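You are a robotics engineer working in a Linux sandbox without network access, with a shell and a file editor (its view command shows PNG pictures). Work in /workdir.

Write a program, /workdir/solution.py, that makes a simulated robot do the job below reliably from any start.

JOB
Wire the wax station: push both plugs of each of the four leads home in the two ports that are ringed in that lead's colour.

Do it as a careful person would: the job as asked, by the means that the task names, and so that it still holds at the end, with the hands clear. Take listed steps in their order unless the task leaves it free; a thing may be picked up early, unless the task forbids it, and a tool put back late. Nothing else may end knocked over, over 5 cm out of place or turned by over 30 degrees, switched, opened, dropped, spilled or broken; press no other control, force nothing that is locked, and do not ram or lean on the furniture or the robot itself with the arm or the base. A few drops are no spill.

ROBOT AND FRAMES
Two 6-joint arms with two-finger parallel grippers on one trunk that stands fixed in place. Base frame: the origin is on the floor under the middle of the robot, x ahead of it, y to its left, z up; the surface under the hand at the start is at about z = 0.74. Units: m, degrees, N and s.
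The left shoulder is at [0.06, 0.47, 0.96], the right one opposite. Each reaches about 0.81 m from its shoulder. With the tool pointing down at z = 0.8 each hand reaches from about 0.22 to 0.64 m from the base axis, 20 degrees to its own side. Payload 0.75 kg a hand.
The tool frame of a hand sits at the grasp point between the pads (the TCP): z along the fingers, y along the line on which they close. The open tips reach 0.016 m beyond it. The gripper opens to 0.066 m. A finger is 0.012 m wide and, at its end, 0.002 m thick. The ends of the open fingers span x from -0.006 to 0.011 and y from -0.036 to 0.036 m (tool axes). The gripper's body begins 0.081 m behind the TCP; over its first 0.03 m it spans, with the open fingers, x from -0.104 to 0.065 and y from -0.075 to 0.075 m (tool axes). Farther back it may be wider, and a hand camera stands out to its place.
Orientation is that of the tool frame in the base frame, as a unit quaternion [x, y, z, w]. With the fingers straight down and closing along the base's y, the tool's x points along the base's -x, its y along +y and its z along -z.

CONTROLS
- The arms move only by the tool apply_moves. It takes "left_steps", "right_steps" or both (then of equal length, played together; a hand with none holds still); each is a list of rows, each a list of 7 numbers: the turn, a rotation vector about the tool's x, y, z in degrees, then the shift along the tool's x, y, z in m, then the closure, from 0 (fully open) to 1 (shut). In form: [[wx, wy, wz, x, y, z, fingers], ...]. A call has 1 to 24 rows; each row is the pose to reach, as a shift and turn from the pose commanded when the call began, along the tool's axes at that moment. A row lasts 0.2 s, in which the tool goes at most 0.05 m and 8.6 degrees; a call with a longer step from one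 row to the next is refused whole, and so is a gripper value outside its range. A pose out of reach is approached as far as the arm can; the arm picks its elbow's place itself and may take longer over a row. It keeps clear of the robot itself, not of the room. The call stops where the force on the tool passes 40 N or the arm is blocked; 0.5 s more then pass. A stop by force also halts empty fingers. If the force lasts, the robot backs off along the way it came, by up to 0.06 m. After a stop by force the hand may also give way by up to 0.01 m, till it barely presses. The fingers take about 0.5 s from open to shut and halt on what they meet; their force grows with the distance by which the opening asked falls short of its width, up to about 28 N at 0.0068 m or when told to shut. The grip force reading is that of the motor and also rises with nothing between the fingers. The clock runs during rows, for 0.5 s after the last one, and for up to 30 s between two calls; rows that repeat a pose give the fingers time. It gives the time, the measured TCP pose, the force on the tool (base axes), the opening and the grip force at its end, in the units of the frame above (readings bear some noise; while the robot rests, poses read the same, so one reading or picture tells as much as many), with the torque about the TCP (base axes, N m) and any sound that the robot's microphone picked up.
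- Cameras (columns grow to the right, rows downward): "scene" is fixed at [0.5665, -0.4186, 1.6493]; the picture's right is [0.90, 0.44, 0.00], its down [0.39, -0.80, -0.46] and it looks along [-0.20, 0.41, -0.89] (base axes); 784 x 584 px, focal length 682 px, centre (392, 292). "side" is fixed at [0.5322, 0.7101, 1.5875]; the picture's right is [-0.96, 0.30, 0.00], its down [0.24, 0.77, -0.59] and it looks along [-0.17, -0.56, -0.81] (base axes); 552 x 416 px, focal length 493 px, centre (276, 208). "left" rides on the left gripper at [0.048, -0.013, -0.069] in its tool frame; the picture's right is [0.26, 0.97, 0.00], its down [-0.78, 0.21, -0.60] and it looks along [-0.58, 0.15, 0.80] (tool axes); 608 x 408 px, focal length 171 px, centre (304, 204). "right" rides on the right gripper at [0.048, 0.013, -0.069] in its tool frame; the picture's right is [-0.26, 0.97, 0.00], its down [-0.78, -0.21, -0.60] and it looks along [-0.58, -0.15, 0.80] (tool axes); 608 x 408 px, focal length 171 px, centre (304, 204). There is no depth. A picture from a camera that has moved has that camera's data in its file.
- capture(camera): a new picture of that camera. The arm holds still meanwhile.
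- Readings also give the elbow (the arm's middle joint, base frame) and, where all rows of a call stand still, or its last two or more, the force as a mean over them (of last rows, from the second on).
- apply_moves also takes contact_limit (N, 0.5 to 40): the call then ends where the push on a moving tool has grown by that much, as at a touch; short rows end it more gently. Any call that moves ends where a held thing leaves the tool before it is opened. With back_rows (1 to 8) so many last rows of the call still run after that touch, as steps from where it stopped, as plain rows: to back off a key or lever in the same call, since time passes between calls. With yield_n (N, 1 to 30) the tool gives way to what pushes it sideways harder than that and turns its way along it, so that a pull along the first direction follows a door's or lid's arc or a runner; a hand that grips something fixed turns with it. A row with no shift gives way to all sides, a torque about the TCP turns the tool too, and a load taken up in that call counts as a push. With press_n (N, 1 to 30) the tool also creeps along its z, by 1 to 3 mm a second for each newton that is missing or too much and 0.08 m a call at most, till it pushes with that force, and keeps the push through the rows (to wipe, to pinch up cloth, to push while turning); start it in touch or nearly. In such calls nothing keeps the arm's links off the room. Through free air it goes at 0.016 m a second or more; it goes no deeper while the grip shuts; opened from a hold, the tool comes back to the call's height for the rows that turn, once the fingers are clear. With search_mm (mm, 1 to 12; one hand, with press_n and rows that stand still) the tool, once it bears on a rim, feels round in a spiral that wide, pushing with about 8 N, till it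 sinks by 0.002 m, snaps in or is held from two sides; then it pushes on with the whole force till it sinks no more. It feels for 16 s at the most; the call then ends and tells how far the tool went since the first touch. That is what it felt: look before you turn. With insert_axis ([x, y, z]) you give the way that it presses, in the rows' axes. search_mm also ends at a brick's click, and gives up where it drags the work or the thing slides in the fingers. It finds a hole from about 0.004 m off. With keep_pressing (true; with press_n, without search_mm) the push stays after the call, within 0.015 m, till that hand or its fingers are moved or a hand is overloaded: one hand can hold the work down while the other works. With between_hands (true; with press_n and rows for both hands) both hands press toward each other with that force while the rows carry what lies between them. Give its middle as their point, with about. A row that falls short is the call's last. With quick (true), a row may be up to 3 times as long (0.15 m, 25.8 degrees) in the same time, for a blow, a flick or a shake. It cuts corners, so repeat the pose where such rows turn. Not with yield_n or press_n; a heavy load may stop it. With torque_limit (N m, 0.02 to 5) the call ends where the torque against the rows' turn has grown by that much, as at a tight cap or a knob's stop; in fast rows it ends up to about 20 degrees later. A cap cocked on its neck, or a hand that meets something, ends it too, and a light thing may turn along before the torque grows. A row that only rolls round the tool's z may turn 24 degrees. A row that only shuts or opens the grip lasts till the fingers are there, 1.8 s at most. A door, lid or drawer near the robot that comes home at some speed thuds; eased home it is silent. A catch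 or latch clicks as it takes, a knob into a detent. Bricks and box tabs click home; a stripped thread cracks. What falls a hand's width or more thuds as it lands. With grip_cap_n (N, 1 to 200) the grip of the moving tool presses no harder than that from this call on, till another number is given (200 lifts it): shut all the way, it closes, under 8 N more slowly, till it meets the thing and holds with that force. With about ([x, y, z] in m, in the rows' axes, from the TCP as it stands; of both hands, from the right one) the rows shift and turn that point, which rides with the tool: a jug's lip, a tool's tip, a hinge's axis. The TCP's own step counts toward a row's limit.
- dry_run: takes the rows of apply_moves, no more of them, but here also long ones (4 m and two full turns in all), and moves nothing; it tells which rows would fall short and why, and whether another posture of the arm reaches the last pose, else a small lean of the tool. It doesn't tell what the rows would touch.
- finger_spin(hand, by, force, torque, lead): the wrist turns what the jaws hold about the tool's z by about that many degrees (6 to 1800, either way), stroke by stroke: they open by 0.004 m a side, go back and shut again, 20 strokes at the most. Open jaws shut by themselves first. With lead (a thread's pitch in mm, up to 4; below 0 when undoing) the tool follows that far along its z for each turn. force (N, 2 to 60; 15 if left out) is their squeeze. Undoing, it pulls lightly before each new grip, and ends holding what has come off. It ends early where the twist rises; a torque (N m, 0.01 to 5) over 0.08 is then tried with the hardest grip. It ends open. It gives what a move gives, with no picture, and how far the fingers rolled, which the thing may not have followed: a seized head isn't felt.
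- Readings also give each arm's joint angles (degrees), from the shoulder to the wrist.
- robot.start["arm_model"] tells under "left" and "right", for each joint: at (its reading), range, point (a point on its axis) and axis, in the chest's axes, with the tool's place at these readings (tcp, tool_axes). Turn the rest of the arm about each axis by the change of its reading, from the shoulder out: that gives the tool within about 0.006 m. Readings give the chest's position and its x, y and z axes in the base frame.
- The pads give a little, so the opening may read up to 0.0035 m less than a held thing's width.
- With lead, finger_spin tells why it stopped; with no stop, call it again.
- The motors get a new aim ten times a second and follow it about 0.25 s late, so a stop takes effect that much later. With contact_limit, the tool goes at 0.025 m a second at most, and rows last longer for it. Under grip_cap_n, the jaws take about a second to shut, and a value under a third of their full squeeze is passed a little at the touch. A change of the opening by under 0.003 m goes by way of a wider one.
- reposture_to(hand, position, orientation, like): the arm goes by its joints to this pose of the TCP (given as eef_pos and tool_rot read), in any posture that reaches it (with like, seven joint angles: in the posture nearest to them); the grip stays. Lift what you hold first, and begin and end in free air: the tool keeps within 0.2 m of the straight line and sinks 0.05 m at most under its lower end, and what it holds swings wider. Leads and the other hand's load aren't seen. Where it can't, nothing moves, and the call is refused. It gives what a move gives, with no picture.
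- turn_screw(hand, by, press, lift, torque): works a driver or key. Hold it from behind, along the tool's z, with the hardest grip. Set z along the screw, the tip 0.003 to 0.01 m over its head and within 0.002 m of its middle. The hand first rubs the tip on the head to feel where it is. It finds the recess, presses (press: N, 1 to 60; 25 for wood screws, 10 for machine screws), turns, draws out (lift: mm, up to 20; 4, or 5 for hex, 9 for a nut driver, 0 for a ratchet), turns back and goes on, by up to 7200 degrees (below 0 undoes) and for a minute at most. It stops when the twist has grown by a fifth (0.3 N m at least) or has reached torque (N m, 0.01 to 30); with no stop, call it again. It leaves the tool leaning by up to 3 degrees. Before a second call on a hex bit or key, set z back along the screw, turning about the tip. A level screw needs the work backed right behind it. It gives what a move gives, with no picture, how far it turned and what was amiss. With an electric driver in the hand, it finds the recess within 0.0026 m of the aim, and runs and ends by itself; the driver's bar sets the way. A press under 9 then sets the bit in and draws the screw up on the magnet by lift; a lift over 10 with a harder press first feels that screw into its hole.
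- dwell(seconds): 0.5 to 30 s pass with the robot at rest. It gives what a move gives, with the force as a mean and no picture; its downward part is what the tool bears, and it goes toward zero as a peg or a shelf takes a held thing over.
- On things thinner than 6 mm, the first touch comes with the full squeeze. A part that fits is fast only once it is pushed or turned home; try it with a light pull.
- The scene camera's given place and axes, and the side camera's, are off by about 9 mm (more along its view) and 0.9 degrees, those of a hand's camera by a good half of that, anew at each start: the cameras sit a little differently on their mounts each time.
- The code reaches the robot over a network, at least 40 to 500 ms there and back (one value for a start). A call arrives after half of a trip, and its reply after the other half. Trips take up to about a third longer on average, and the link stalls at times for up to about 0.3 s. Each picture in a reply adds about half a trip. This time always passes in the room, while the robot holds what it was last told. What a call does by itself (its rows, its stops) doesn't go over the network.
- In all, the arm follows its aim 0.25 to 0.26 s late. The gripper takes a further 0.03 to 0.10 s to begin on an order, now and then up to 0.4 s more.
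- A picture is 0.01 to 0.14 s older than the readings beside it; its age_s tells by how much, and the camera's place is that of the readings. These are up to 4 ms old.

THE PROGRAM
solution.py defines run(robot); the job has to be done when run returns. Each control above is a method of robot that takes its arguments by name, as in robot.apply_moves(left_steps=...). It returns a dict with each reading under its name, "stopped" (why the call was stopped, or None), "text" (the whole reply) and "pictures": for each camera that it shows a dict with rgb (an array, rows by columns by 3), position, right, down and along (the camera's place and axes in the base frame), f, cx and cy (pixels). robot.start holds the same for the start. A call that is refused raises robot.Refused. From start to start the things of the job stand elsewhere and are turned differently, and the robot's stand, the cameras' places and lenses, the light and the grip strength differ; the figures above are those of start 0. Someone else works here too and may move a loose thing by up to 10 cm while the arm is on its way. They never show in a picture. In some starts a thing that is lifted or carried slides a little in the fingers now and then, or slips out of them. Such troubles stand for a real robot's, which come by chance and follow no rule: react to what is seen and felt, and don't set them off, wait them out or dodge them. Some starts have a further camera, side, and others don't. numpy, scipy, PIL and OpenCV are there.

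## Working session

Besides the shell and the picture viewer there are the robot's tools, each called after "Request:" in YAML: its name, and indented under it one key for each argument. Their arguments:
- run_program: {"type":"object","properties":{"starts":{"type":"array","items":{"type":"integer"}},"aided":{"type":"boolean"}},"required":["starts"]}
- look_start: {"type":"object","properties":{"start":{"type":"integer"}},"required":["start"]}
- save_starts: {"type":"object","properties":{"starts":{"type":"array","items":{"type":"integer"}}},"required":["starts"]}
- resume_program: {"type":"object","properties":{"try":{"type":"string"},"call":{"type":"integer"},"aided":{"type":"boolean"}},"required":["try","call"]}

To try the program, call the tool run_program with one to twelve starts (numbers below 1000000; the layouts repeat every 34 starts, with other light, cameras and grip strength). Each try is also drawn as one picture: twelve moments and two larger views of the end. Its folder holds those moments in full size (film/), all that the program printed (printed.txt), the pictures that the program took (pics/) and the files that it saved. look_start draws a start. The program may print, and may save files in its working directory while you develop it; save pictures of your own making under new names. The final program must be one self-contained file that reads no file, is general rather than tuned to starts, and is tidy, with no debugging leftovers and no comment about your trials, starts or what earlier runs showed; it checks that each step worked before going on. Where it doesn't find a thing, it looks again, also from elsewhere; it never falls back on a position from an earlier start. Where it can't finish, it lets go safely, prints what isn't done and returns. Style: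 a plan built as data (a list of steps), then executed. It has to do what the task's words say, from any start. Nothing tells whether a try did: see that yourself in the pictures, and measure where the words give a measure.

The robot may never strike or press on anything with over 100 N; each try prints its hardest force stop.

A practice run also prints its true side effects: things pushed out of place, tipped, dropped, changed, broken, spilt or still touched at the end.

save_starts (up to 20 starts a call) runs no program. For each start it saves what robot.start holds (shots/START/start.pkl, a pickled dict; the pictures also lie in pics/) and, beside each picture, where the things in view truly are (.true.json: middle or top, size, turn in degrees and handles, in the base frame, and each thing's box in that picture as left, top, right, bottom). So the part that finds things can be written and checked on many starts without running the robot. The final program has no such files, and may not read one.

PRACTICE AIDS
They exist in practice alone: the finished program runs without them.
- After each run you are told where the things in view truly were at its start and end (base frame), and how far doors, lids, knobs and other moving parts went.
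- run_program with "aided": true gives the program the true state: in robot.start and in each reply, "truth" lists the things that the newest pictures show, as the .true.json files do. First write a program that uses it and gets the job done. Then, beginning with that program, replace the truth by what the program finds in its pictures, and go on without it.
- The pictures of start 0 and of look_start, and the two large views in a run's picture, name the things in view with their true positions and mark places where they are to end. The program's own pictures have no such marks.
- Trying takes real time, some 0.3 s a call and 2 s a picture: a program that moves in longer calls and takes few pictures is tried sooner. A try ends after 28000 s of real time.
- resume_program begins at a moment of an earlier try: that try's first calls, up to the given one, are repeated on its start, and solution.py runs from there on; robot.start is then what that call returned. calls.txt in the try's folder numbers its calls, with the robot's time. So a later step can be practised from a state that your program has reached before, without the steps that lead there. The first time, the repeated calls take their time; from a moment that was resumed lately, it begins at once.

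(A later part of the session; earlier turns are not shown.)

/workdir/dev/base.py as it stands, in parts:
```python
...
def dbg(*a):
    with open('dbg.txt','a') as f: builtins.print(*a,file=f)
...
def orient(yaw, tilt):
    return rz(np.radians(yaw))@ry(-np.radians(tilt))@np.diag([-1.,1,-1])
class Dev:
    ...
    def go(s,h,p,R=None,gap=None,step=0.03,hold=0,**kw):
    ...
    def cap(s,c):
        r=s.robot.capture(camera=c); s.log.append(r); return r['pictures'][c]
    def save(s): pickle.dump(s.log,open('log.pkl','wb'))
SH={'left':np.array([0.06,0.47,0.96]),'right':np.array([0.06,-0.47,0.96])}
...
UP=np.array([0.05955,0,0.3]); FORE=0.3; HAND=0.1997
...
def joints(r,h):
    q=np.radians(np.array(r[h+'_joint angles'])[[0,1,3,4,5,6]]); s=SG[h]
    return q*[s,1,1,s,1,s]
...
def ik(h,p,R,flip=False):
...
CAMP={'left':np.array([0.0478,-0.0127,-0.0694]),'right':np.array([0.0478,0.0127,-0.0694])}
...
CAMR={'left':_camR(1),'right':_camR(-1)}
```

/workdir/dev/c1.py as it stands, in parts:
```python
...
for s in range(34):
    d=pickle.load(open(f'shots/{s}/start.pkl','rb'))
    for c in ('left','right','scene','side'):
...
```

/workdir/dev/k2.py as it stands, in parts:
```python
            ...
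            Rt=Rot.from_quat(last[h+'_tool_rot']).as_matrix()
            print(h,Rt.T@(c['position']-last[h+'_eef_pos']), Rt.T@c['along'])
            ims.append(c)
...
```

View /workdir/dev/a.png

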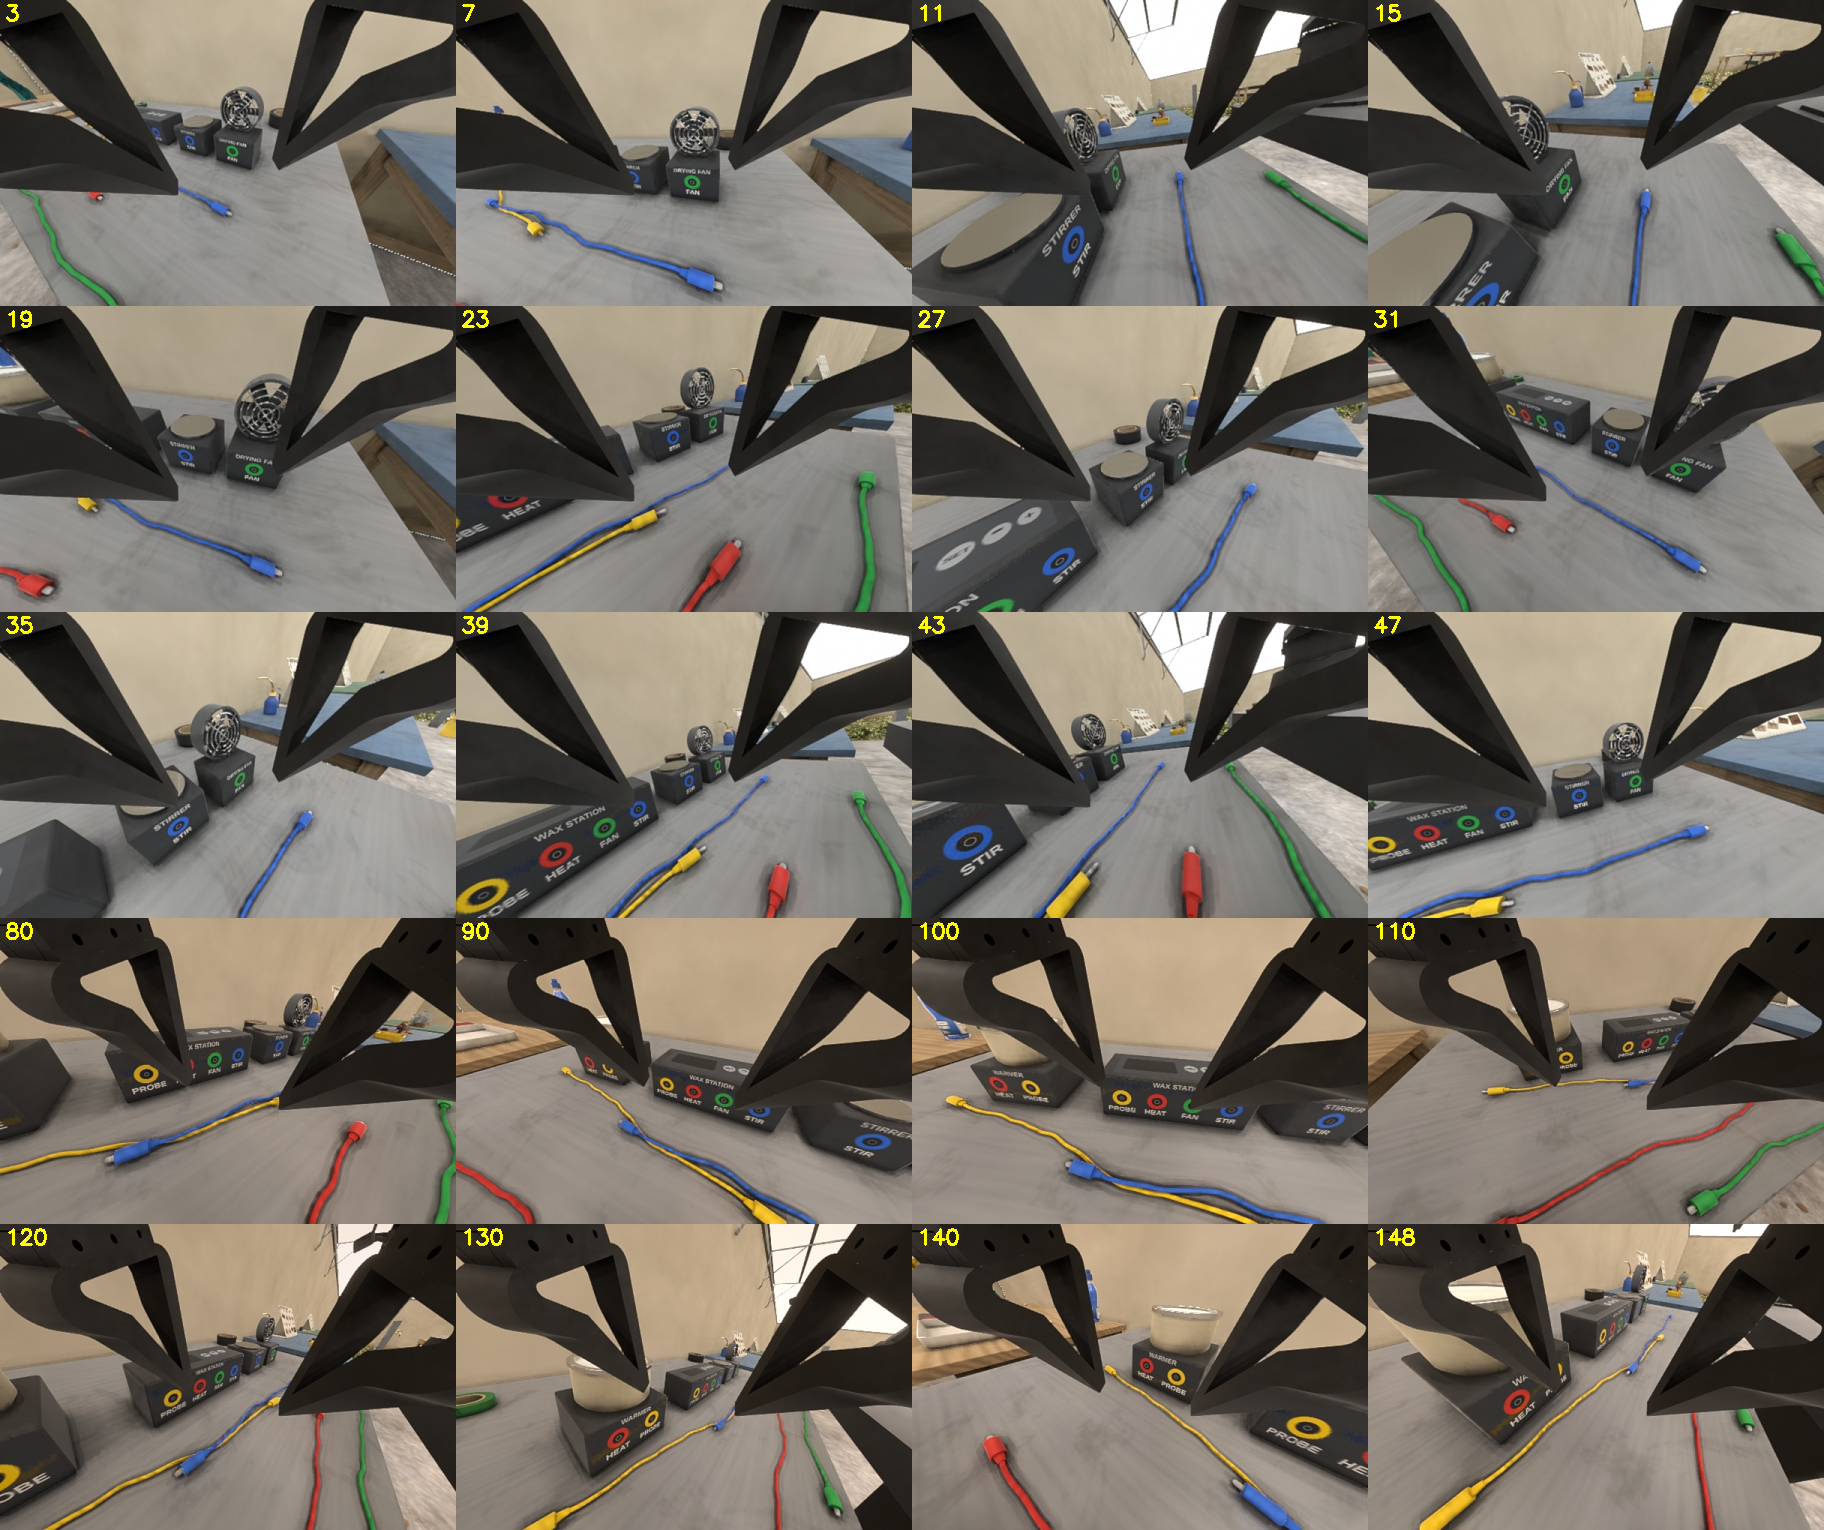

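```bash
cd /workdir; cat > dev/vis.py <<'E'
from scipy import ndimage
HUES={'red':(-14,16),'yellow':(38,64),'green':(112,155),'blue':(210,232)}
TINT={'red':(1,-.5,-.5),'yellow':(.5,.5,-1),'green':(-.5,1,-.5),'blue':(-1,0,1)}
def colour_masks(rgb):
    hsv=cv2.cvtColor(rgb.astype(np.float32)/255,cv2.COLOR_RGB2HSV)
    hue=(hsv[...,0]+60)%360-60
    vivid=(hsv[...,1]>0.42)&(hsv[...,1]*hsv[...,2]>0.14)
    return {c:vivid&(hue>a)&(hue<b) for c,(a,b) in HUES.items()}
def sample(img,uv):
    return ndimage.map_coordinates(img,[uv[...,1],uv[...,0]],order=1,mode='nearest')
def ell_axes(e):
    a=np.radians(e[2]); return np.array([[np.cos(a),-np.sin(a)],[np.sin(a),np.cos(a)]])*np.array(e[1])/2
def find_rings(rgb):
    out=[]
    for c,m in colour_masks(rgb).items():
        sig=rgb.astype(np.float32)@np.float32(TINT[c])
        cs,hi=cv2.findContours(m.astype(np.uint8),cv2.RETR_CCOMP,cv2.CHAIN_APPROX_NONE)
        for k,ct in enumerate(cs):
            if hi[0,k,3]>=0 or hi[0,k,2]<0 or len(ct)<24: continue
            e=cv2.fitEllipse(ct)
            if min(e[1])<8 or max(e[1])>130: continue
            A=ell_axes(e); cen=np.array(e[0])
            th=np.arange(24)*2*np.pi/24; d=np.c_[np.cos(th),np.sin(th)]@A.T
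            s=np.linspace(0.25,1.4,47)
            P=sample(sig,cen+d[:,None]*s[None,:,None])
            top=np.median(P[:,(s>0.72)&(s<0.9)].max(1)); lev=top/2
            on=P>lev
            if on[:,0].any() or on[:,-1].any() or not on.any(1).all(): continue
            i=on.argmax(1); o=len(s)-1-on[:,::-1].argmax(1); n=np.arange(24); ds=s[1]-s[0]
            si=s[i]-ds*(P[n,i]-lev)/(P[n,i]-P[n,i-1]); so=s[o]+ds*(P[n,o]-lev)/(P[n,o]-P[n,o+1])
            pin=cen+d*si[:,None]; pout=cen+d*so[:,None]
            e2=cv2.fitEllipse(pout.astype(np.float32)); A2=ell_axes(e2)
            r=np.linalg.norm((pout-e2[0])@np.linalg.inv(A2).T,axis=1)
            if r.std()>0.025 or not 0.4<np.median(si/so)<0.7 or (si/so).std()>0.07: continue
            out.append(dict(colour=c,inner=pin,outer=pout,centre=pin.mean(0),size=max(e2[1]),ratio=np.median(si/so),rough=r.std()))
    return out
E
cat > dev/ba.py <<'E'
exec(open('dev/base.py').read()); exec(open('dev/vis.py').read())
import sys,glob
from scipy.optimize import least_squares
def load(run):
    L=pickle.load(open(glob.glob(f'runs/{run}*')[0]+'/log.pkl','rb')); V=[]; last=L[0]; prevq={}
    for i,r in enumerate(L[1:],1):
        if 'left_eef_pos' in r: last=r
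        for h,c in r['pictures'].items():
            if h in SH:
                p,R=np.array(last[h+'_eef_pos']),Rot.from_quat(last[h+'_tool_rot']).as_matrix()
                q=joints(last,h); q2=ik(h,p,R)
                V.append(dict(i=i,h=h,p=p,R=R,q=q2 if q2 is not None else q,lag=ik(h,*last['cmd'][h])-q2,rings=find_rings(c['rgb'])))
    return V
if __name__=='__main__':
  for run in sys.argv[1:]:
    V=load(run); pickle.dump(V,open(f'dev/V_{run}.pkl','wb'))
    A=[]
    for v in V:
        C=v['p']+v['R']@CAMP[v['h']]; Rc=v['R']@CAMR[v['h']]
        for g in v['rings']:
            d=Rc@np.r_[(g['centre']-[303.5,203.5])/171.2,1]; t=(0.785-C[2])/d[2]
            A.append((g['colour'],*(C+t*d)[:2].round(3),round(g['size'],1),round(g['ratio'],2),round(g['rough'],3)))
    print(len(V),len(A)); 
    for a in sorted(A)[::6]: print(*a)
E
python3 dev/ba.py 005_start0 005_start12
```

```text
72 183
blue 0.488 -0.042 19.3 0.44 0.008
blue 0.497 -0.035 42.6 0.52 0.003
blue 0.505 -0.181 42.7 0.54 0.002
blue 0.507 -0.185 20.8 0.48 0.007
blue 0.508 -0.046 21.4 0.5 0.006
blue 0.51 -0.034 24.8 0.46 0.002
blue 0.512 -0.039 42.9 0.54 0.003
blue 0.515 -0.204 27.9 0.51 0.008
blue 0.535 -0.041 69.7 0.54 0.003
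green 0.493 0.026 40.3 0.54 0.004
green 0.503 -0.002 19.2 0.48 0.006
green 0.506 -0.313 23.7 0.51 0.007
green 0.508 0.025 21.5 0.5 0.005
green 0.51 0.012 30.8 0.55 0.004
green 0.513 0.007 21.0 0.54 0.004
green 0.518 -0.352 31.5 0.5 0.005
red 0.487 0.079 32.8 0.51 0.003
red 0.498 0.344 21.7 0.47 0.004
red 0.501 0.08 25.9 0.5 0.007
red 0.506 0.062 23.7 0.51 0.004
red 0.51 0.069 25.4 0.53 0.006
red 0.515 0.355 21.4 0.48 0.004
red 0.519 0.071 33.0 0.53 0.004
yellow 0.488 0.133 26.3 0.5 0.002
yellow 0.496 0.134 26.9 0.51 0.003
yellow 0.5 0.277 64.1 0.54 0.002
yellow 0.502 0.135 25.0 0.5 0.005
yellow 0.506 0.286 25.6 0.48 0.003
yellow 0.511 0.292 23.9 0.47 0.005
yellow 0.514 0.298 19.1 0.44 0.005
yellow 0.52 0.127 38.0 0.55 0.005
72 194
blue 0.464 -0.147 16.9 0.42 0.007
blue 0.478 -0.031 70.6 0.55 0.002
blue 0.489 -0.161 23.7 0.49 0.006
blue 0.495 -0.026 22.5 0.5 0.004
blue 0.499 -0.18 44.1 0.54 0.002
blue 0.5 -0.043 19.3 0.52 0.006
blue 0.509 -0.021 65.3 0.54 0.004
blue 0.514 -0.043 21.2 0.48 0.005
blue 0.519 -0.046 19.4 0.51 0.004
green 0.475 0.022 32.5 0.54 0.004
green 0.489 -0.307 65.4 0.54 0.003
green 0.491 -0.29 21.0 0.44 0.006
green 0.497 0.012 19.3 0.52 0.006
green 0.504 0.027 91.1 0.55 0.003
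green 0.511 0.016 26.3 0.52 0.007
green 0.517 -0.33 22.4 0.5 0.003
green 0.529 0.002 20.8 0.49 0.006
red 0.49 0.324 28.1 0.5 0.006
red 0.493 0.066 19.9 0.49 0.004
red 0.502 0.068 34.4 0.53 0.003
red 0.506 0.066 51.1 0.54 0.004
red 0.509 0.067 30.0 0.53 0.004
red 0.511 0.355 35.1 0.52 0.007
red 0.515 0.069 26.6 0.52 0.004
red 0.523 0.092 21.3 0.42 0.01
yellow 0.493 0.271 26.9 0.52 0.005
yellow 0.5 0.122 20.7 0.49 0.007
yellow 0.502 0.145 45.4 0.55 0.004
yellow 0.505 0.292 73.6 0.55 0.002
yellow 0.509 0.278 22.5 0.47 0.008
yellow 0.513 0.133 26.8 0.53 0.004
yellow 0.517 0.283 71.5 0.54 0.005
yellow 0.525 0.289 20.2 0.5 0.005
```

```bash
cd /workdir; cat > dev/ba2.py <<'E'
exec(open('dev/base.py').read())
import sys
from scipy.optimize import least_squares
run=sys.argv[1]; V=[v for v in pickle.load(open(f'dev/V_{run}.pkl','rb')) if v['rings']]
names=['red','yellow','yellow','red','green','blue','blue','green']
X0=np.array([[.51,.345,.785],[.505,.29,.785],[.505,.125,.785],[.505,.07,.785],[.505,.015,.785],[.505,-.04,.785],[.505,-.18,.785],[.505,-.31,.785]])
dev=[0,0,1,1,1,1,2,3]
O=[]
for n,v in enumerate(V):
    C=v['p']+v['R']@CAMP[v['h']]; Rc=v['R']@CAMR[v['h']]
    for g in v['rings']:
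        d=Rc@np.r_[(g['centre']-[303.5,203.5])/171.2,1]; P=C+d*(0.785-C[2])/d[2]
        k=min([k for k in range(8) if names[k]==g['colour']],key=lambda k:np.linalg.norm(P-X0[k]))
        O.append((n,k,np.r_[g['inner'][::3],g['outer'][::3]]))
vi=np.array([o[0] for o in O]); ki=np.array([o[1] for o in O]); UV=np.array([o[2] for o in O])
arm=np.array([v['h']=='right' for v in V]).astype(int); Q=np.array([v['q'] for v in V]); LAG=np.array([v['lag'] for v in V])
for a in (0,1): LAG[arm==a]-=(np.percentile(LAG[arm==a],10,axis=0)+np.percentile(LAG[arm==a],90,axis=0))/2; 
print('lag',np.degrees(np.percentile(abs(LAG),80,axis=0)))
LAG/=np.percentile(abs(LAG),80,axis=0)
def rv(w): return Rot.from_rotvec(w).as_matrix()
def chain(Q):
    ax=[2,1,1,2,1,2]; R=np.tile(np.eye(3),(len(Q),1,1)); p=np.array([SH['right' if a else 'left'] for a in arm]); pts=[];axs=[]
    off=[np.zeros(3),UP,np.array([0,0,.2]),np.array([0,0,.1]),np.array([0,0,.1]),np.array([0,0,HAND-.1])]
    for j in range(6):
        pts.append(p); axs.append(R[:,:,ax[j]]); R=R@rv(Q[:,j:j+1]*np.eye(3)[ax[j]]); p=p+R@off[j]
    return p,R,np.array(pts),np.array(axs)
p0,R0,pts,axs=chain(Q)
coms=[(2,pts[1]*.4+pts[2]*.6,0.8),(3,pts[2]*.5+pts[4]*.5,0.6),(6,p0+R0@np.array([-0.015,0,-0.11]),0.7)]
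G=np.zeros((len(Q),6))
for j in range(6):
    for n,c,m in coms:
        if j<n: G[:,j]+=np.einsum('ij,ij->i',np.cross(c-pts[j],[0,0,-9.8*m]),axs[j])
print('G',G.mean(0),G.std(0))
CP=np.array([CAMP['right' if a else 'left'] for a in arm]); CR=np.array([CAMR['right' if a else 'left'] for a in arm])
spec=dict(X=(24,1),yaw=(4,1),r=(3,1),off=(12,0.05),cam=(12,1),sag=(12,1),lag=(12,1),sgn=(12,1),f=(3,1),free=(6*len(V),1))
def solve(use):
    keys=[k for k in spec if k in use]; idx=np.cumsum([0]+[spec[k][0] for k in keys])
    def unpack(x):
        d={k:np.zeros(spec[k][0]) for k in spec}; d.update({k:x[idx[i]:idx[i+1]] for i,k in enumerate(keys)}); return d
    def res(x,full=False):
        d=unpack(x); X=X0+d['X'].reshape(8,3)
        dq=d['off'].reshape(2,6)[arm]+d['sag'].reshape(2,6)[arm]*G+d['lag'].reshape(2,6)[arm]*LAG+d['sgn'].reshape(2,6)[arm]*np.tanh(G/0.03)+d['free'].reshape(-1,6)
        p,R,_,_=chain(Q+dq); cam=d['cam'].reshape(2,6)[arm]
        C=p+np.einsum('nij,nj->ni',R,CP+cam[:,:3]); Rc=R@rv(cam[:,3:])@CR
        xy=(UV-[303.5,203.5])/(171.2*(1+d['f'][arm[vi]]))[:,None,None]; xy=xy*(1+d['f'][2]*(xy**2).sum(-1,keepdims=True))
        ray=np.einsum('nij,nkj->nki',Rc[vi],np.concatenate([xy,np.ones(UV.shape[:2]+(1,))],-1))
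        y=d['yaw'][np.array(dev)[ki]]; nrm=np.c_[np.cos(y),np.sin(y),0*y]; rel=X[ki]-C[vi]
        t=(rel*nrm).sum(1)[:,None]/np.einsum('nki,ni->nk',ray,nrm); P=ray*t[...,None]-rel[:,None]
        u=P/np.linalg.norm(P,axis=-1,keepdims=True); rad=np.r_[[0.0075+d['r'][0]]*8,[0.0135+d['r'][1]]*8]
        Y=np.einsum('nji,nkj->nki',Rc[vi],rel[:,None]+u*rad[None,:,None]); Yp=Y[...,:2]/Y[...,2:]
        Tn=np.einsum('nji,nkj->nki',Rc[vi],rel[:,None]+u*rad[None,:,None]+1e-4*np.cross(nrm[:,None],u)); Tn=Tn[...,:2]/Tn[...,2:]-Yp; Tn/=np.linalg.norm(Tn,axis=-1,keepdims=True)
        e=((xy-Yp)[...,0]*Tn[...,1]-(xy-Yp)[...,1]*Tn[...,0])*171.2+d['r'][2]*np.r_[[-1]*8,[1]*8]
        if full: return d,e,p,R,X
        return np.r_[e.ravel(),d['off']/0.05,(d['cam'].reshape(2,6)/([.005]*3+[.01]*3)).ravel(),d['sag']/0.1,d['lag']/0.02,d['sgn']/0.02,d['free']/0.003,d['f']/0.02,np.diff(X[:,2])/0.001]
    s=least_squares(res,np.zeros(idx[-1]),x_scale='jac',max_nfev=25); d,e,p,R,X=res(s.x,True)
    print(use[3:],'rms',[round(float(np.sqrt((e[arm[vi]==a]**2).mean())),3) for a in (0,1)])
    return d,e,p,R,X
b=['X','yaw','r']
for use in (b+['off','cam'],b+['off','cam','sag'],b+['off','cam','sag','lag'],b+['off','cam','sag','sgn'],b+['off','cam','sag','lag','sgn','f']):
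    d,e,p,R,X=solve(use)
for k in ('off','sag','lag','sgn'): print(k,np.degrees(d[k]).reshape(2,6).round(2))
print(d['cam'].reshape(2,6),d['f'],d['r'],np.degrees(d['yaw'])); print(X, np.linalg.norm(np.diff(X,axis=0),axis=1))
for a in (0,1):
    dp=(p-p0)[arm==a]*1000; dr=Rot.from_matrix(R@R0.transpose(0,2,1)).as_rotvec(degrees=True)[arm==a]; print('dp',dp.mean(0),dp.std(0),'dr',dr.mean(0),dr.std(0))
E
time python3 dev/ba2.py 005_start0; python3 dev/ba2.py 005_start12
```

```text
lag [0.3691 0.8477 0.7844 0.5463 0.4463 0.5351]
G [0.     5.6974 2.7053 0.0308 0.0828 0.0001] [0.     1.386  0.2218 0.2144 0.1712 0.0009]
['off', 'cam'] rms [0.288, 0.275]
['off', 'cam', 'sag'] rms [0.285, 0.27]
['off', 'cam', 'sag', 'lag'] rms [0.264, 0.257]
['off', 'cam', 'sag', 'sgn'] rms [0.281, 0.266]
['off', 'cam', 'sag', 'lag', 'sgn', 'f'] rms [0.258, 0.246]
off [[-0.03 -0.22  0.13  1.1   0.86 -2.6 ]
 [-0.05 -0.34  0.06  1.51 -0.63 -2.93]]
sag [[-0.   -0.01 -0.02  0.01 -0.19 -0.33]
 [ 0.    0.02 -0.07 -0.32 -0.1  -0.72]]
lag [[0.   0.02 0.03 0.06 0.04 0.07]
 [0.   0.   0.01 0.04 0.03 0.03]]
sgn [[-0.   -0.04  0.02 -0.05  0.01 -0.44]
 [ 0.   -0.05  0.01 -0.01  0.   -0.96]]
[[-0.0042 -0.0062 -0.0014 -0.0065 -0.0013 -0.0004]
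 [-0.0052  0.0012  0.002  -0.009  -0.0028 -0.0025]] [-0.0005 -0.0039 -0.0004] [ 0.0012  0.0011 -0.6075] [0.2794 0.4019 0.2182 0.6587]
[[ 0.5077  0.3536  0.7876]
 [ 0.5082  0.2937  0.7876]
 [ 0.5095  0.138   0.7874]
 [ 0.5097  0.0818  0.7876]
 [ 0.51    0.0258  0.7877]
 [ 0.5102 -0.0301  0.788 ]
 [ 0.5112 -0.1662  0.7881]
 [ 0.5122 -0.2962  0.7883]] [0.0598 0.1557 0.0562 0.056  0.0559 0.1361 0.13  ]
dp [-0.1697  3.3403  2.0391] [1.7852 1.2564 1.4063] dr [ 0.3713 -0.2152  1.9406] [0.4906 0.9499 0.4068]
dp [-0.9572  4.3334  2.4587] [1.5421 0.7187 1.3975] dr [0.8509 0.4322 2.2185] [0.4882 0.9523 0.3191]
lag [0.3492 0.8664 0.6313 0.584  0.3969 0.7152]
G [0.     5.6847 2.7021 0.0292 0.0833 0.0001] [0.     1.386  0.2228 0.2144 0.1697 0.0009]
['off', 'cam'] rms [0.336, 0.413]
['off', 'cam', 'sag'] rms [0.334, 0.405]
['off', 'cam', 'sag', 'lag'] rms [0.289, 0.352]
['off', 'cam', 'sag', 'sgn'] rms [0.328, 0.397]
['off', 'cam', 'sag', 'lag', 'sgn', 'f'] rms [0.289, 0.339]
off [[-0.29  0.55 -0.22  1.22  1.46  0.43]
 [ 1.72  0.46 -0.04 -3.84 -0.09  0.79]]
sag [[-0.   -0.02  0.02  0.14  0.04  0.03]
 [-0.   -0.01 -0.03 -0.05  0.03 -0.31]]
lag [[-0.01  0.01  0.03  0.04  0.05  0.11]
 [ 0.01  0.01  0.04  0.09  0.06  0.16]]
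sgn [[-0.    0.09 -0.03 -0.02 -0.    0.04]
 [-0.    0.07 -0.01 -0.12 -0.   -0.41]]
[[-0.0003  0.0039  0.0012 -0.0045 -0.0052 -0.0004]
 [-0.0058 -0.0014  0.0103  0.004  -0.0011  0.0005]] [ 0.0037  0.002  -0.0013] [ 0.0012  0.0012 -0.5593] [0.2904 0.4143 0.4984 0.5252]
[[ 0.5048  0.352   0.782 ]
 [ 0.505   0.2921  0.7821]
 [ 0.5054  0.1364  0.7819]
 [ 0.5057  0.0803  0.7816]
 [ 0.5061  0.0241  0.7816]
 [ 0.5062 -0.032   0.7815]
 [ 0.5076 -0.1684  0.7808]
 [ 0.5094 -0.2992  0.78  ]] [0.0598 0.1557 0.0562 0.0561 0.0562 0.1364 0.1308]
dp [-2.214   2.8934 -2.7611] [1.8715 1.8778 1.6953] dr [ 1.884   0.4682 -1.0837] [0.5245 0.6203 0.5729]
dp [-1.7539  4.5936 -0.3687] [2.5703 2.2069 2.3895] dr [-2.0978 -2.5788  2.547 ] [0.5475 0.8429 0.6304]
real	0m22.100s
user	0m31.454s
sys	0m0.339s
```

```bash
cd /workdir; sed -i 's/sig=rgb.astype(np.float32)@np.float32(TINT\[c\])/sig=((rgb.astype(np.float32)\/255)**2.2)@np.float32(TINT[c])/' dev/vis.py; python3 dev/ba.py 005_start0 005_start12 >/dev/null
sed -i "s/^for use in (b+.*/for use in (b+['off','cam','lag'],):/" dev/ba2.py; cat >> dev/ba2.py <<'E'
cam=d['cam'].reshape(2,6)[arm]; C=p+np.einsum('nij,nj->ni',R,CP+cam[:,:3]); Rc=R@rv(cam[:,3:])@CR
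pickle.dump(dict(d=d,X=X,views={v['i']:(C[n],Rc[n],p[n],R[n]) for n,v in enumerate(V)}),open(f'dev/cal_{run}.pkl','wb'))
E
python3 dev/ba2.py 005_start0; python3 dev/ba2.py 005_start12
cat > dev/g1.py <<'E'
exec(open('dev/base.py').read())
K=pickle.load(open('dev/cal_005_start12.pkl','rb')); L=pickle.load(open('runs/005_start12/log.pkl','rb'))
def rect(i,o,ex,ey,n,m,res):
    C,Rc=K['views'][i][:2]; im=list(L[i]['pictures'].values())[0]['rgb']
    a,b=np.meshgrid(np.arange(n)*res,np.arange(m)*res); P=np.array(o)+a[...,None]*ex+b[...,None]*ey
    Y=(P-C)@Rc; uv=(Y[...,:2]/np.maximum(Y[...,2:],1e-3)*171.2+[303.5,203.5]).astype(np.float32)
    return cv2.remap(im[:,:,::-1].copy(),uv[...,0],uv[...,1],cv2.INTER_CUBIC)
if __name__=='__main__':
    ims=[]
    for i in (130,100,47,7):
        im=rect(i,[0.506,0.45,0.93],np.array([0,-1,0.]),np.array([0,0,-1.]),1700,420,0.0005)
        for y in range(0,1700,100): cv2.line(im,(y,0),(y,8),(0,255,255)); cv2.putText(im,'%.2f'%(0.45-y*.0005),(y,20),0,0.4,(0,255,255))
        for z in range(0,420,20): cv2.line(im,(0,z),(8,z),(0,255,255)); cv2.putText(im,'%.2f'%(0.93-z*.0005),(10,z),0,0.4,(0,255,255))
        ims.append(im)
    cv2.imwrite('dev/a.png',np.vstack(ims))
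E
python3 dev/g1.py
```

```text
lag [0.3657 0.848  0.7818 0.5437 0.4456 0.5371]
G [0.     5.7143 2.7047 0.0279 0.0809 0.0002] [0.     1.3835 0.2203 0.2142 0.1708 0.0009]
['off', 'cam', 'lag'] rms [0.26, 0.227]
off [[ 0.   -0.31  0.16  1.12  0.78 -2.63]
 [-0.06 -0.25 -0.16  1.47 -0.66 -2.95]]
sag [[0. 0. 0. 0. 0. 0.]
 [0. 0. 0. 0. 0. 0.]]
lag [[-0.    0.03  0.04  0.05  0.04  0.06]
 [ 0.    0.    0.02  0.04  0.03  0.03]]
sgn [[0. 0. 0. 0. 0. 0.]
 [0. 0. 0. 0. 0. 0.]]
[[-0.0044 -0.0063 -0.0009 -0.0073 -0.0015 -0.0004]
 [-0.0048  0.0014  0.0023 -0.0093 -0.0044 -0.0026]] [0. 0. 0.] [ 0.0014  0.0011 -0.2306] [0.3055 0.4826 0.3722 0.3823]
[[ 0.5077  0.3538  0.7871]
 [ 0.5082  0.2941  0.7871]
 [ 0.5096  0.1383  0.7869]
 [ 0.51    0.0822  0.787 ]
 [ 0.5103  0.0261  0.7871]
 [ 0.5106 -0.0299  0.7872]
 [ 0.5116 -0.166   0.7873]
 [ 0.5127 -0.296   0.7874]] [0.0598 0.1557 0.0562 0.0561 0.056  0.1361 0.1301]
dp [-0.1857  3.629   1.8286] [1.8392 1.187  1.3573] dr [ 0.3804 -0.2197  1.9849] [0.4806 0.9349 0.3998]
dp [-0.8994  4.4201  2.2692] [1.6148 0.7179 1.3787] dr [0.8663 0.4563 2.2319] [0.4814 0.9679 0.3253]
lag [0.3478 0.8801 0.6791 0.5762 0.441  0.7114]
G [0.     5.7019 2.7016 0.0264 0.0813 0.0001] [0.     1.3839 0.2213 0.2142 0.1693 0.0009]
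['off', 'cam', 'lag'] rms [0.291, 0.355]
off [[-0.34  0.27 -0.02  1.24  1.41  0.35]
 [ 1.73  0.3  -0.02 -3.94 -0.02  0.79]]
sag [[0. 0. 0. 0. 0. 0.]
 [0. 0. 0. 0. 0. 0.]]
lag [[-0.01  0.02  0.04  0.04  0.07  0.11]
 [ 0.01  0.01  0.03  0.08  0.05  0.08]]
sgn [[0. 0. 0. 0. 0. 0.]
 [0. 0. 0. 0. 0. 0.]]
[[-0.0008  0.0038  0.0021 -0.0059 -0.0044 -0.0004]
 [-0.0063 -0.0013  0.0108  0.0044 -0.0011  0.0005]] [0. 0. 0.] [ 0.0014  0.0012 -0.1735] [0.3676 0.3902 0.39   0.2714]
[[ 0.5039  0.3518  0.7832]
 [ 0.5044  0.2922  0.783 ]
 [ 0.505   0.1363  0.7828]
 [ 0.5055  0.0801  0.7825]
 [ 0.5058  0.0239  0.7825]
 [ 0.506  -0.0323  0.7824]
 [ 0.5072 -0.1687  0.7819]
 [ 0.5084 -0.2991  0.7815]] [0.0597 0.1558 0.0563 0.0562 0.0562 0.1364 0.1304]
dp [-2.7813  2.9791 -1.7146] [1.9017 1.9445 1.6499] dr [ 1.82    0.3627 -1.0741] [0.4927 0.5975 0.5507]
dp [-2.1107  4.241   0.4579] [2.5147 2.2022 2.4474] dr [-2.1154 -2.5818  2.5558] [0.5552 0.8046 0.6341]
```

View /workdir/dev/a.png

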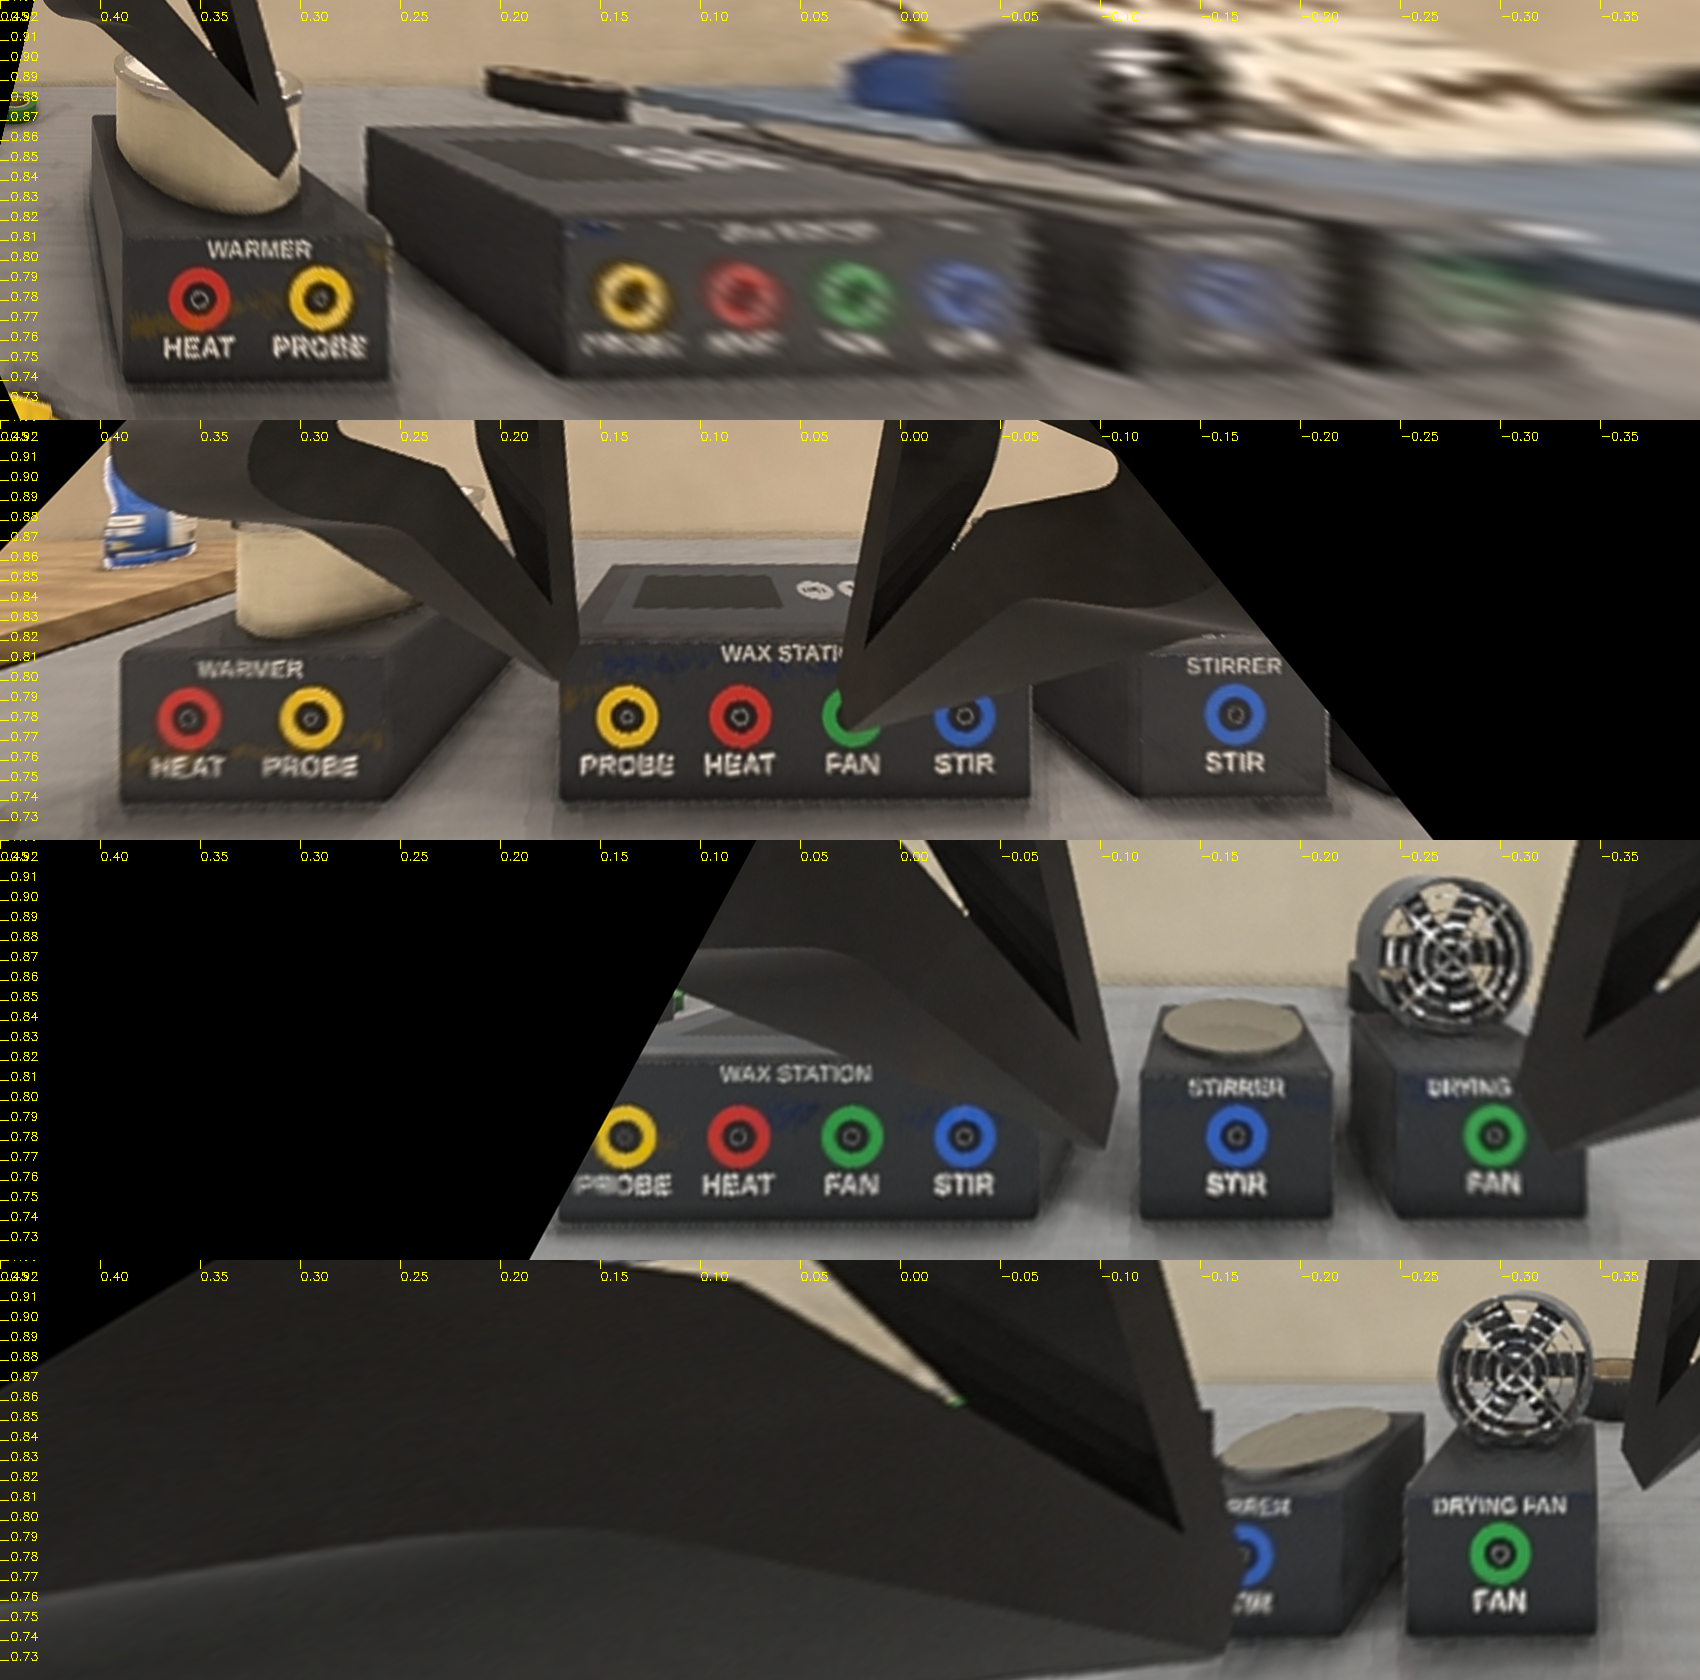

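```bash
cd /workdir; cat > dev/g2.py <<'E'
exec(open('dev/base.py').read()); exec(open('dev/vis.py').read())
import json
def rect(c,z,x0=-0.35,x1=0.85,y0=0.8,y1=-0.8,res=0.002):
    a,b=np.meshgrid(np.arange(y0,y1,-res),np.arange(x1,x0,-res)); P=np.dstack([b,a,0*a+z])
    Y=(P-c['position'])@np.c_[c['right'],c['down'],c['along']]; uv=(Y[...,:2]/np.maximum(Y[...,2:],1e-3)*c['f']+[c['cx']-.5,c['cy']-.5]).astype(np.float32)
    im=cv2.remap(c['rgb'][:,:,::-1].copy(),uv[...,0],uv[...,1],cv2.INTER_LINEAR)
    for x in np.arange(-0.3,0.8,0.1): v=int((x1-x)/res); cv2.line(im,(0,v),(800,v),(0,120,120)); cv2.putText(im,'%.1f'%x,(2,v),0,0.5,(0,255,255))
    for y in np.arange(-0.7,0.8,0.1): u=int((y0-y)/res); cv2.line(im,(u,0),(u,10),(0,120,120)); cv2.putText(im,'%.1f'%y,(u,22),0,0.45,(0,255,255))
    return im
S=[pickle.load(open(f'shots/{s}/start.pkl','rb')) for s in (2,15,5,11)]
cv2.imwrite('dev/a.png',np.vstack([np.hstack([rect(S[i+j]['pictures']['scene'],0.833) for j in (0,1)]) for i in (0,2)]))
for s in range(34):
    d=pickle.load(open(f'shots/{s}/start.pkl','rb')); A=[]
    for n,c in d['pictures'].items():
        for g in find_rings(c['rgb']):
            r=np.c_[c['right'],c['down'],c['along']]@np.r_[(g['centre']-[c['cx']-.5,c['cy']-.5])/c['f'],1]
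            P=c['position']+r*(0.782-c['position'][2])/r[2]; A.append('%s%s(%.2f,%.2f)'%(n[:2],g['colour'][0].upper(),P[0],P[1]))
    print(s,*A)
E
python3 dev/g2.py
cat dev/base.py > solution.py; cat >> solution.py <<'E'
def run(robot):
    D=Dev(robot)
    D.go('left',[0.35,0.25,0.98],orient(-90,45))
    D.go('right',[0.35,-0.02,0.90],orient(0,0),gap=0.024); D.cap('left')
    D.go('right',[0.35,-0.02,0.90],orient(90,0),gap=0.024); D.cap('left')
    D.go('left',[0.35,0.25,1.05],orient(-90,45));D.cap('left')
    D.go('right',[0.35,-0.02,0.90],orient(0,0),gap=0.024); D.cap('left')
    D.go('right',[0.35,-0.02,0.90],orient(-90,0),gap=0.024); D.cap('left')
    D.go('left',[0.35,0.45,1.05],orient(0,0))
    for y in (-0.45,-0.3,-0.1,0.05):
      for yaw,tilt in ((-90,25),(0,25),(0,0),(90,25)):
        R=orient(yaw,tilt); D.go('right',[0.35,y,0.86],R)
        p0,R0=D.cmd['right']; out=[]
        for x in np.arange(0.34,0.15,-0.01):
            rows=[[0,0,0,*map(float,R0.T@(np.array([x,y,z])-p0)),0.65] for z in (0.95,0.76)]
            r=robot.dry_run(right_steps=rows)
            if 'short' in r['text']: dbg('DRY',y,yaw,tilt,round(x,2),r['text'][:300]); break
    D.save()
E
```

```text
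0 riB(0.52,-0.06)
1 leY(0.52,0.29) leB(0.49,-0.03)
2 scG(0.79,0.52) riB(0.51,-0.17) riB(0.52,-0.03) leY(0.48,0.29) leY(0.49,0.14) leB(0.50,-0.03) leB(0.50,-0.17)
3 leR(0.56,0.26) leY(0.56,0.20)
4 scY(0.46,0.27)
5 scR(0.52,0.33) scR(0.52,0.06) scY(0.52,0.12) scG(0.53,0.00) scB(0.53,-0.05) scB(0.53,-0.19) riB(0.50,-0.18) riB(0.51,-0.04) leR(0.51,0.35) leY(0.50,0.29) leB(0.50,-0.03)
6 scR(0.52,0.36) scR(0.53,0.09) scY(0.53,0.14) scG(0.53,0.03) scG(0.54,-0.29) scB(0.53,-0.03) scB(0.54,-0.16) riB(0.51,-0.03)
7 riB(0.50,-0.18) riB(0.50,-0.04)
8
9 leY(0.50,0.13)
10 riB(0.51,-0.19) riB(0.51,-0.05)
11 riB(0.51,-0.19) riB(0.51,-0.05)
12 riB(0.49,-0.16) riB(0.49,-0.02) leY(0.51,0.28)
13 leR(0.54,-0.03) leY(0.54,0.03)
14 riB(0.51,-0.11) riB(0.51,0.03)
15 riB(0.54,-0.17) leY(0.51,0.29) leY(0.52,0.13)
16 leR(0.52,0.08) leY(0.53,0.30)
17 riB(0.51,-0.03)
18 scR(0.50,0.36) scR(0.50,0.09) scY(0.50,0.30) scY(0.50,0.15) scB(0.50,-0.02) riR(0.50,0.37) riY(0.50,0.31) riB(0.49,-0.03) leR(0.52,0.09) leY(0.52,0.14)
19
20 siR(0.51,0.34) siY(0.51,0.28)
21 scB(0.51,-0.16)
22 leR(0.57,0.47) leY(0.57,0.41) leY(0.56,0.25)
23 riB(0.57,-0.06) siR(0.56,0.18) siY(0.56,0.24) siG(0.56,0.12) siB(0.56,0.07) siB(0.56,-0.07)
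24 scR(0.49,0.34) riY(0.52,0.28) riB(0.50,-0.19)
25 riG(0.57,-0.29) riB(0.54,-0.15)
26 scR(0.47,0.34) scR(0.47,0.07) scY(0.47,0.12) scG(0.48,0.01) scB(0.48,-0.04) scB(0.48,-0.17) riY(0.52,0.14)
27 scR(0.53,0.36) scY(0.53,0.30) scY(0.53,0.15) riB(0.51,-0.17) riB(0.51,-0.03) leR(0.51,0.10) leY(0.52,0.31) leY(0.51,0.15)
28
29 riB(0.53,-0.18) riB(0.53,-0.03)
30 scR(0.50,0.34) scR(0.49,0.06) scY(0.50,0.28) scY(0.49,0.12) riB(0.51,-0.03)
31 scR(0.46,-0.04) scY(0.46,0.01) scY(0.46,0.16) scG(0.46,-0.41) scG(0.46,-0.10) scB(0.46,-0.15) riB(0.50,-0.26) leR(0.52,0.24) leY(0.52,0.18) leY(0.51,0.02) siR(0.50,-0.02) siR(0.50,0.25) siY(0.50,0.03) siY(0.50,0.19) siG(0.50,-0.08) siB(0.51,-0.27) siB(0.50,-0.13)
32 riB(0.53,-0.17) riB(0.52,-0.03) leY(0.52,0.28)
33 scG(0.46,-0.40) scB(0.46,-0.27) leY(0.47,0.19)
```

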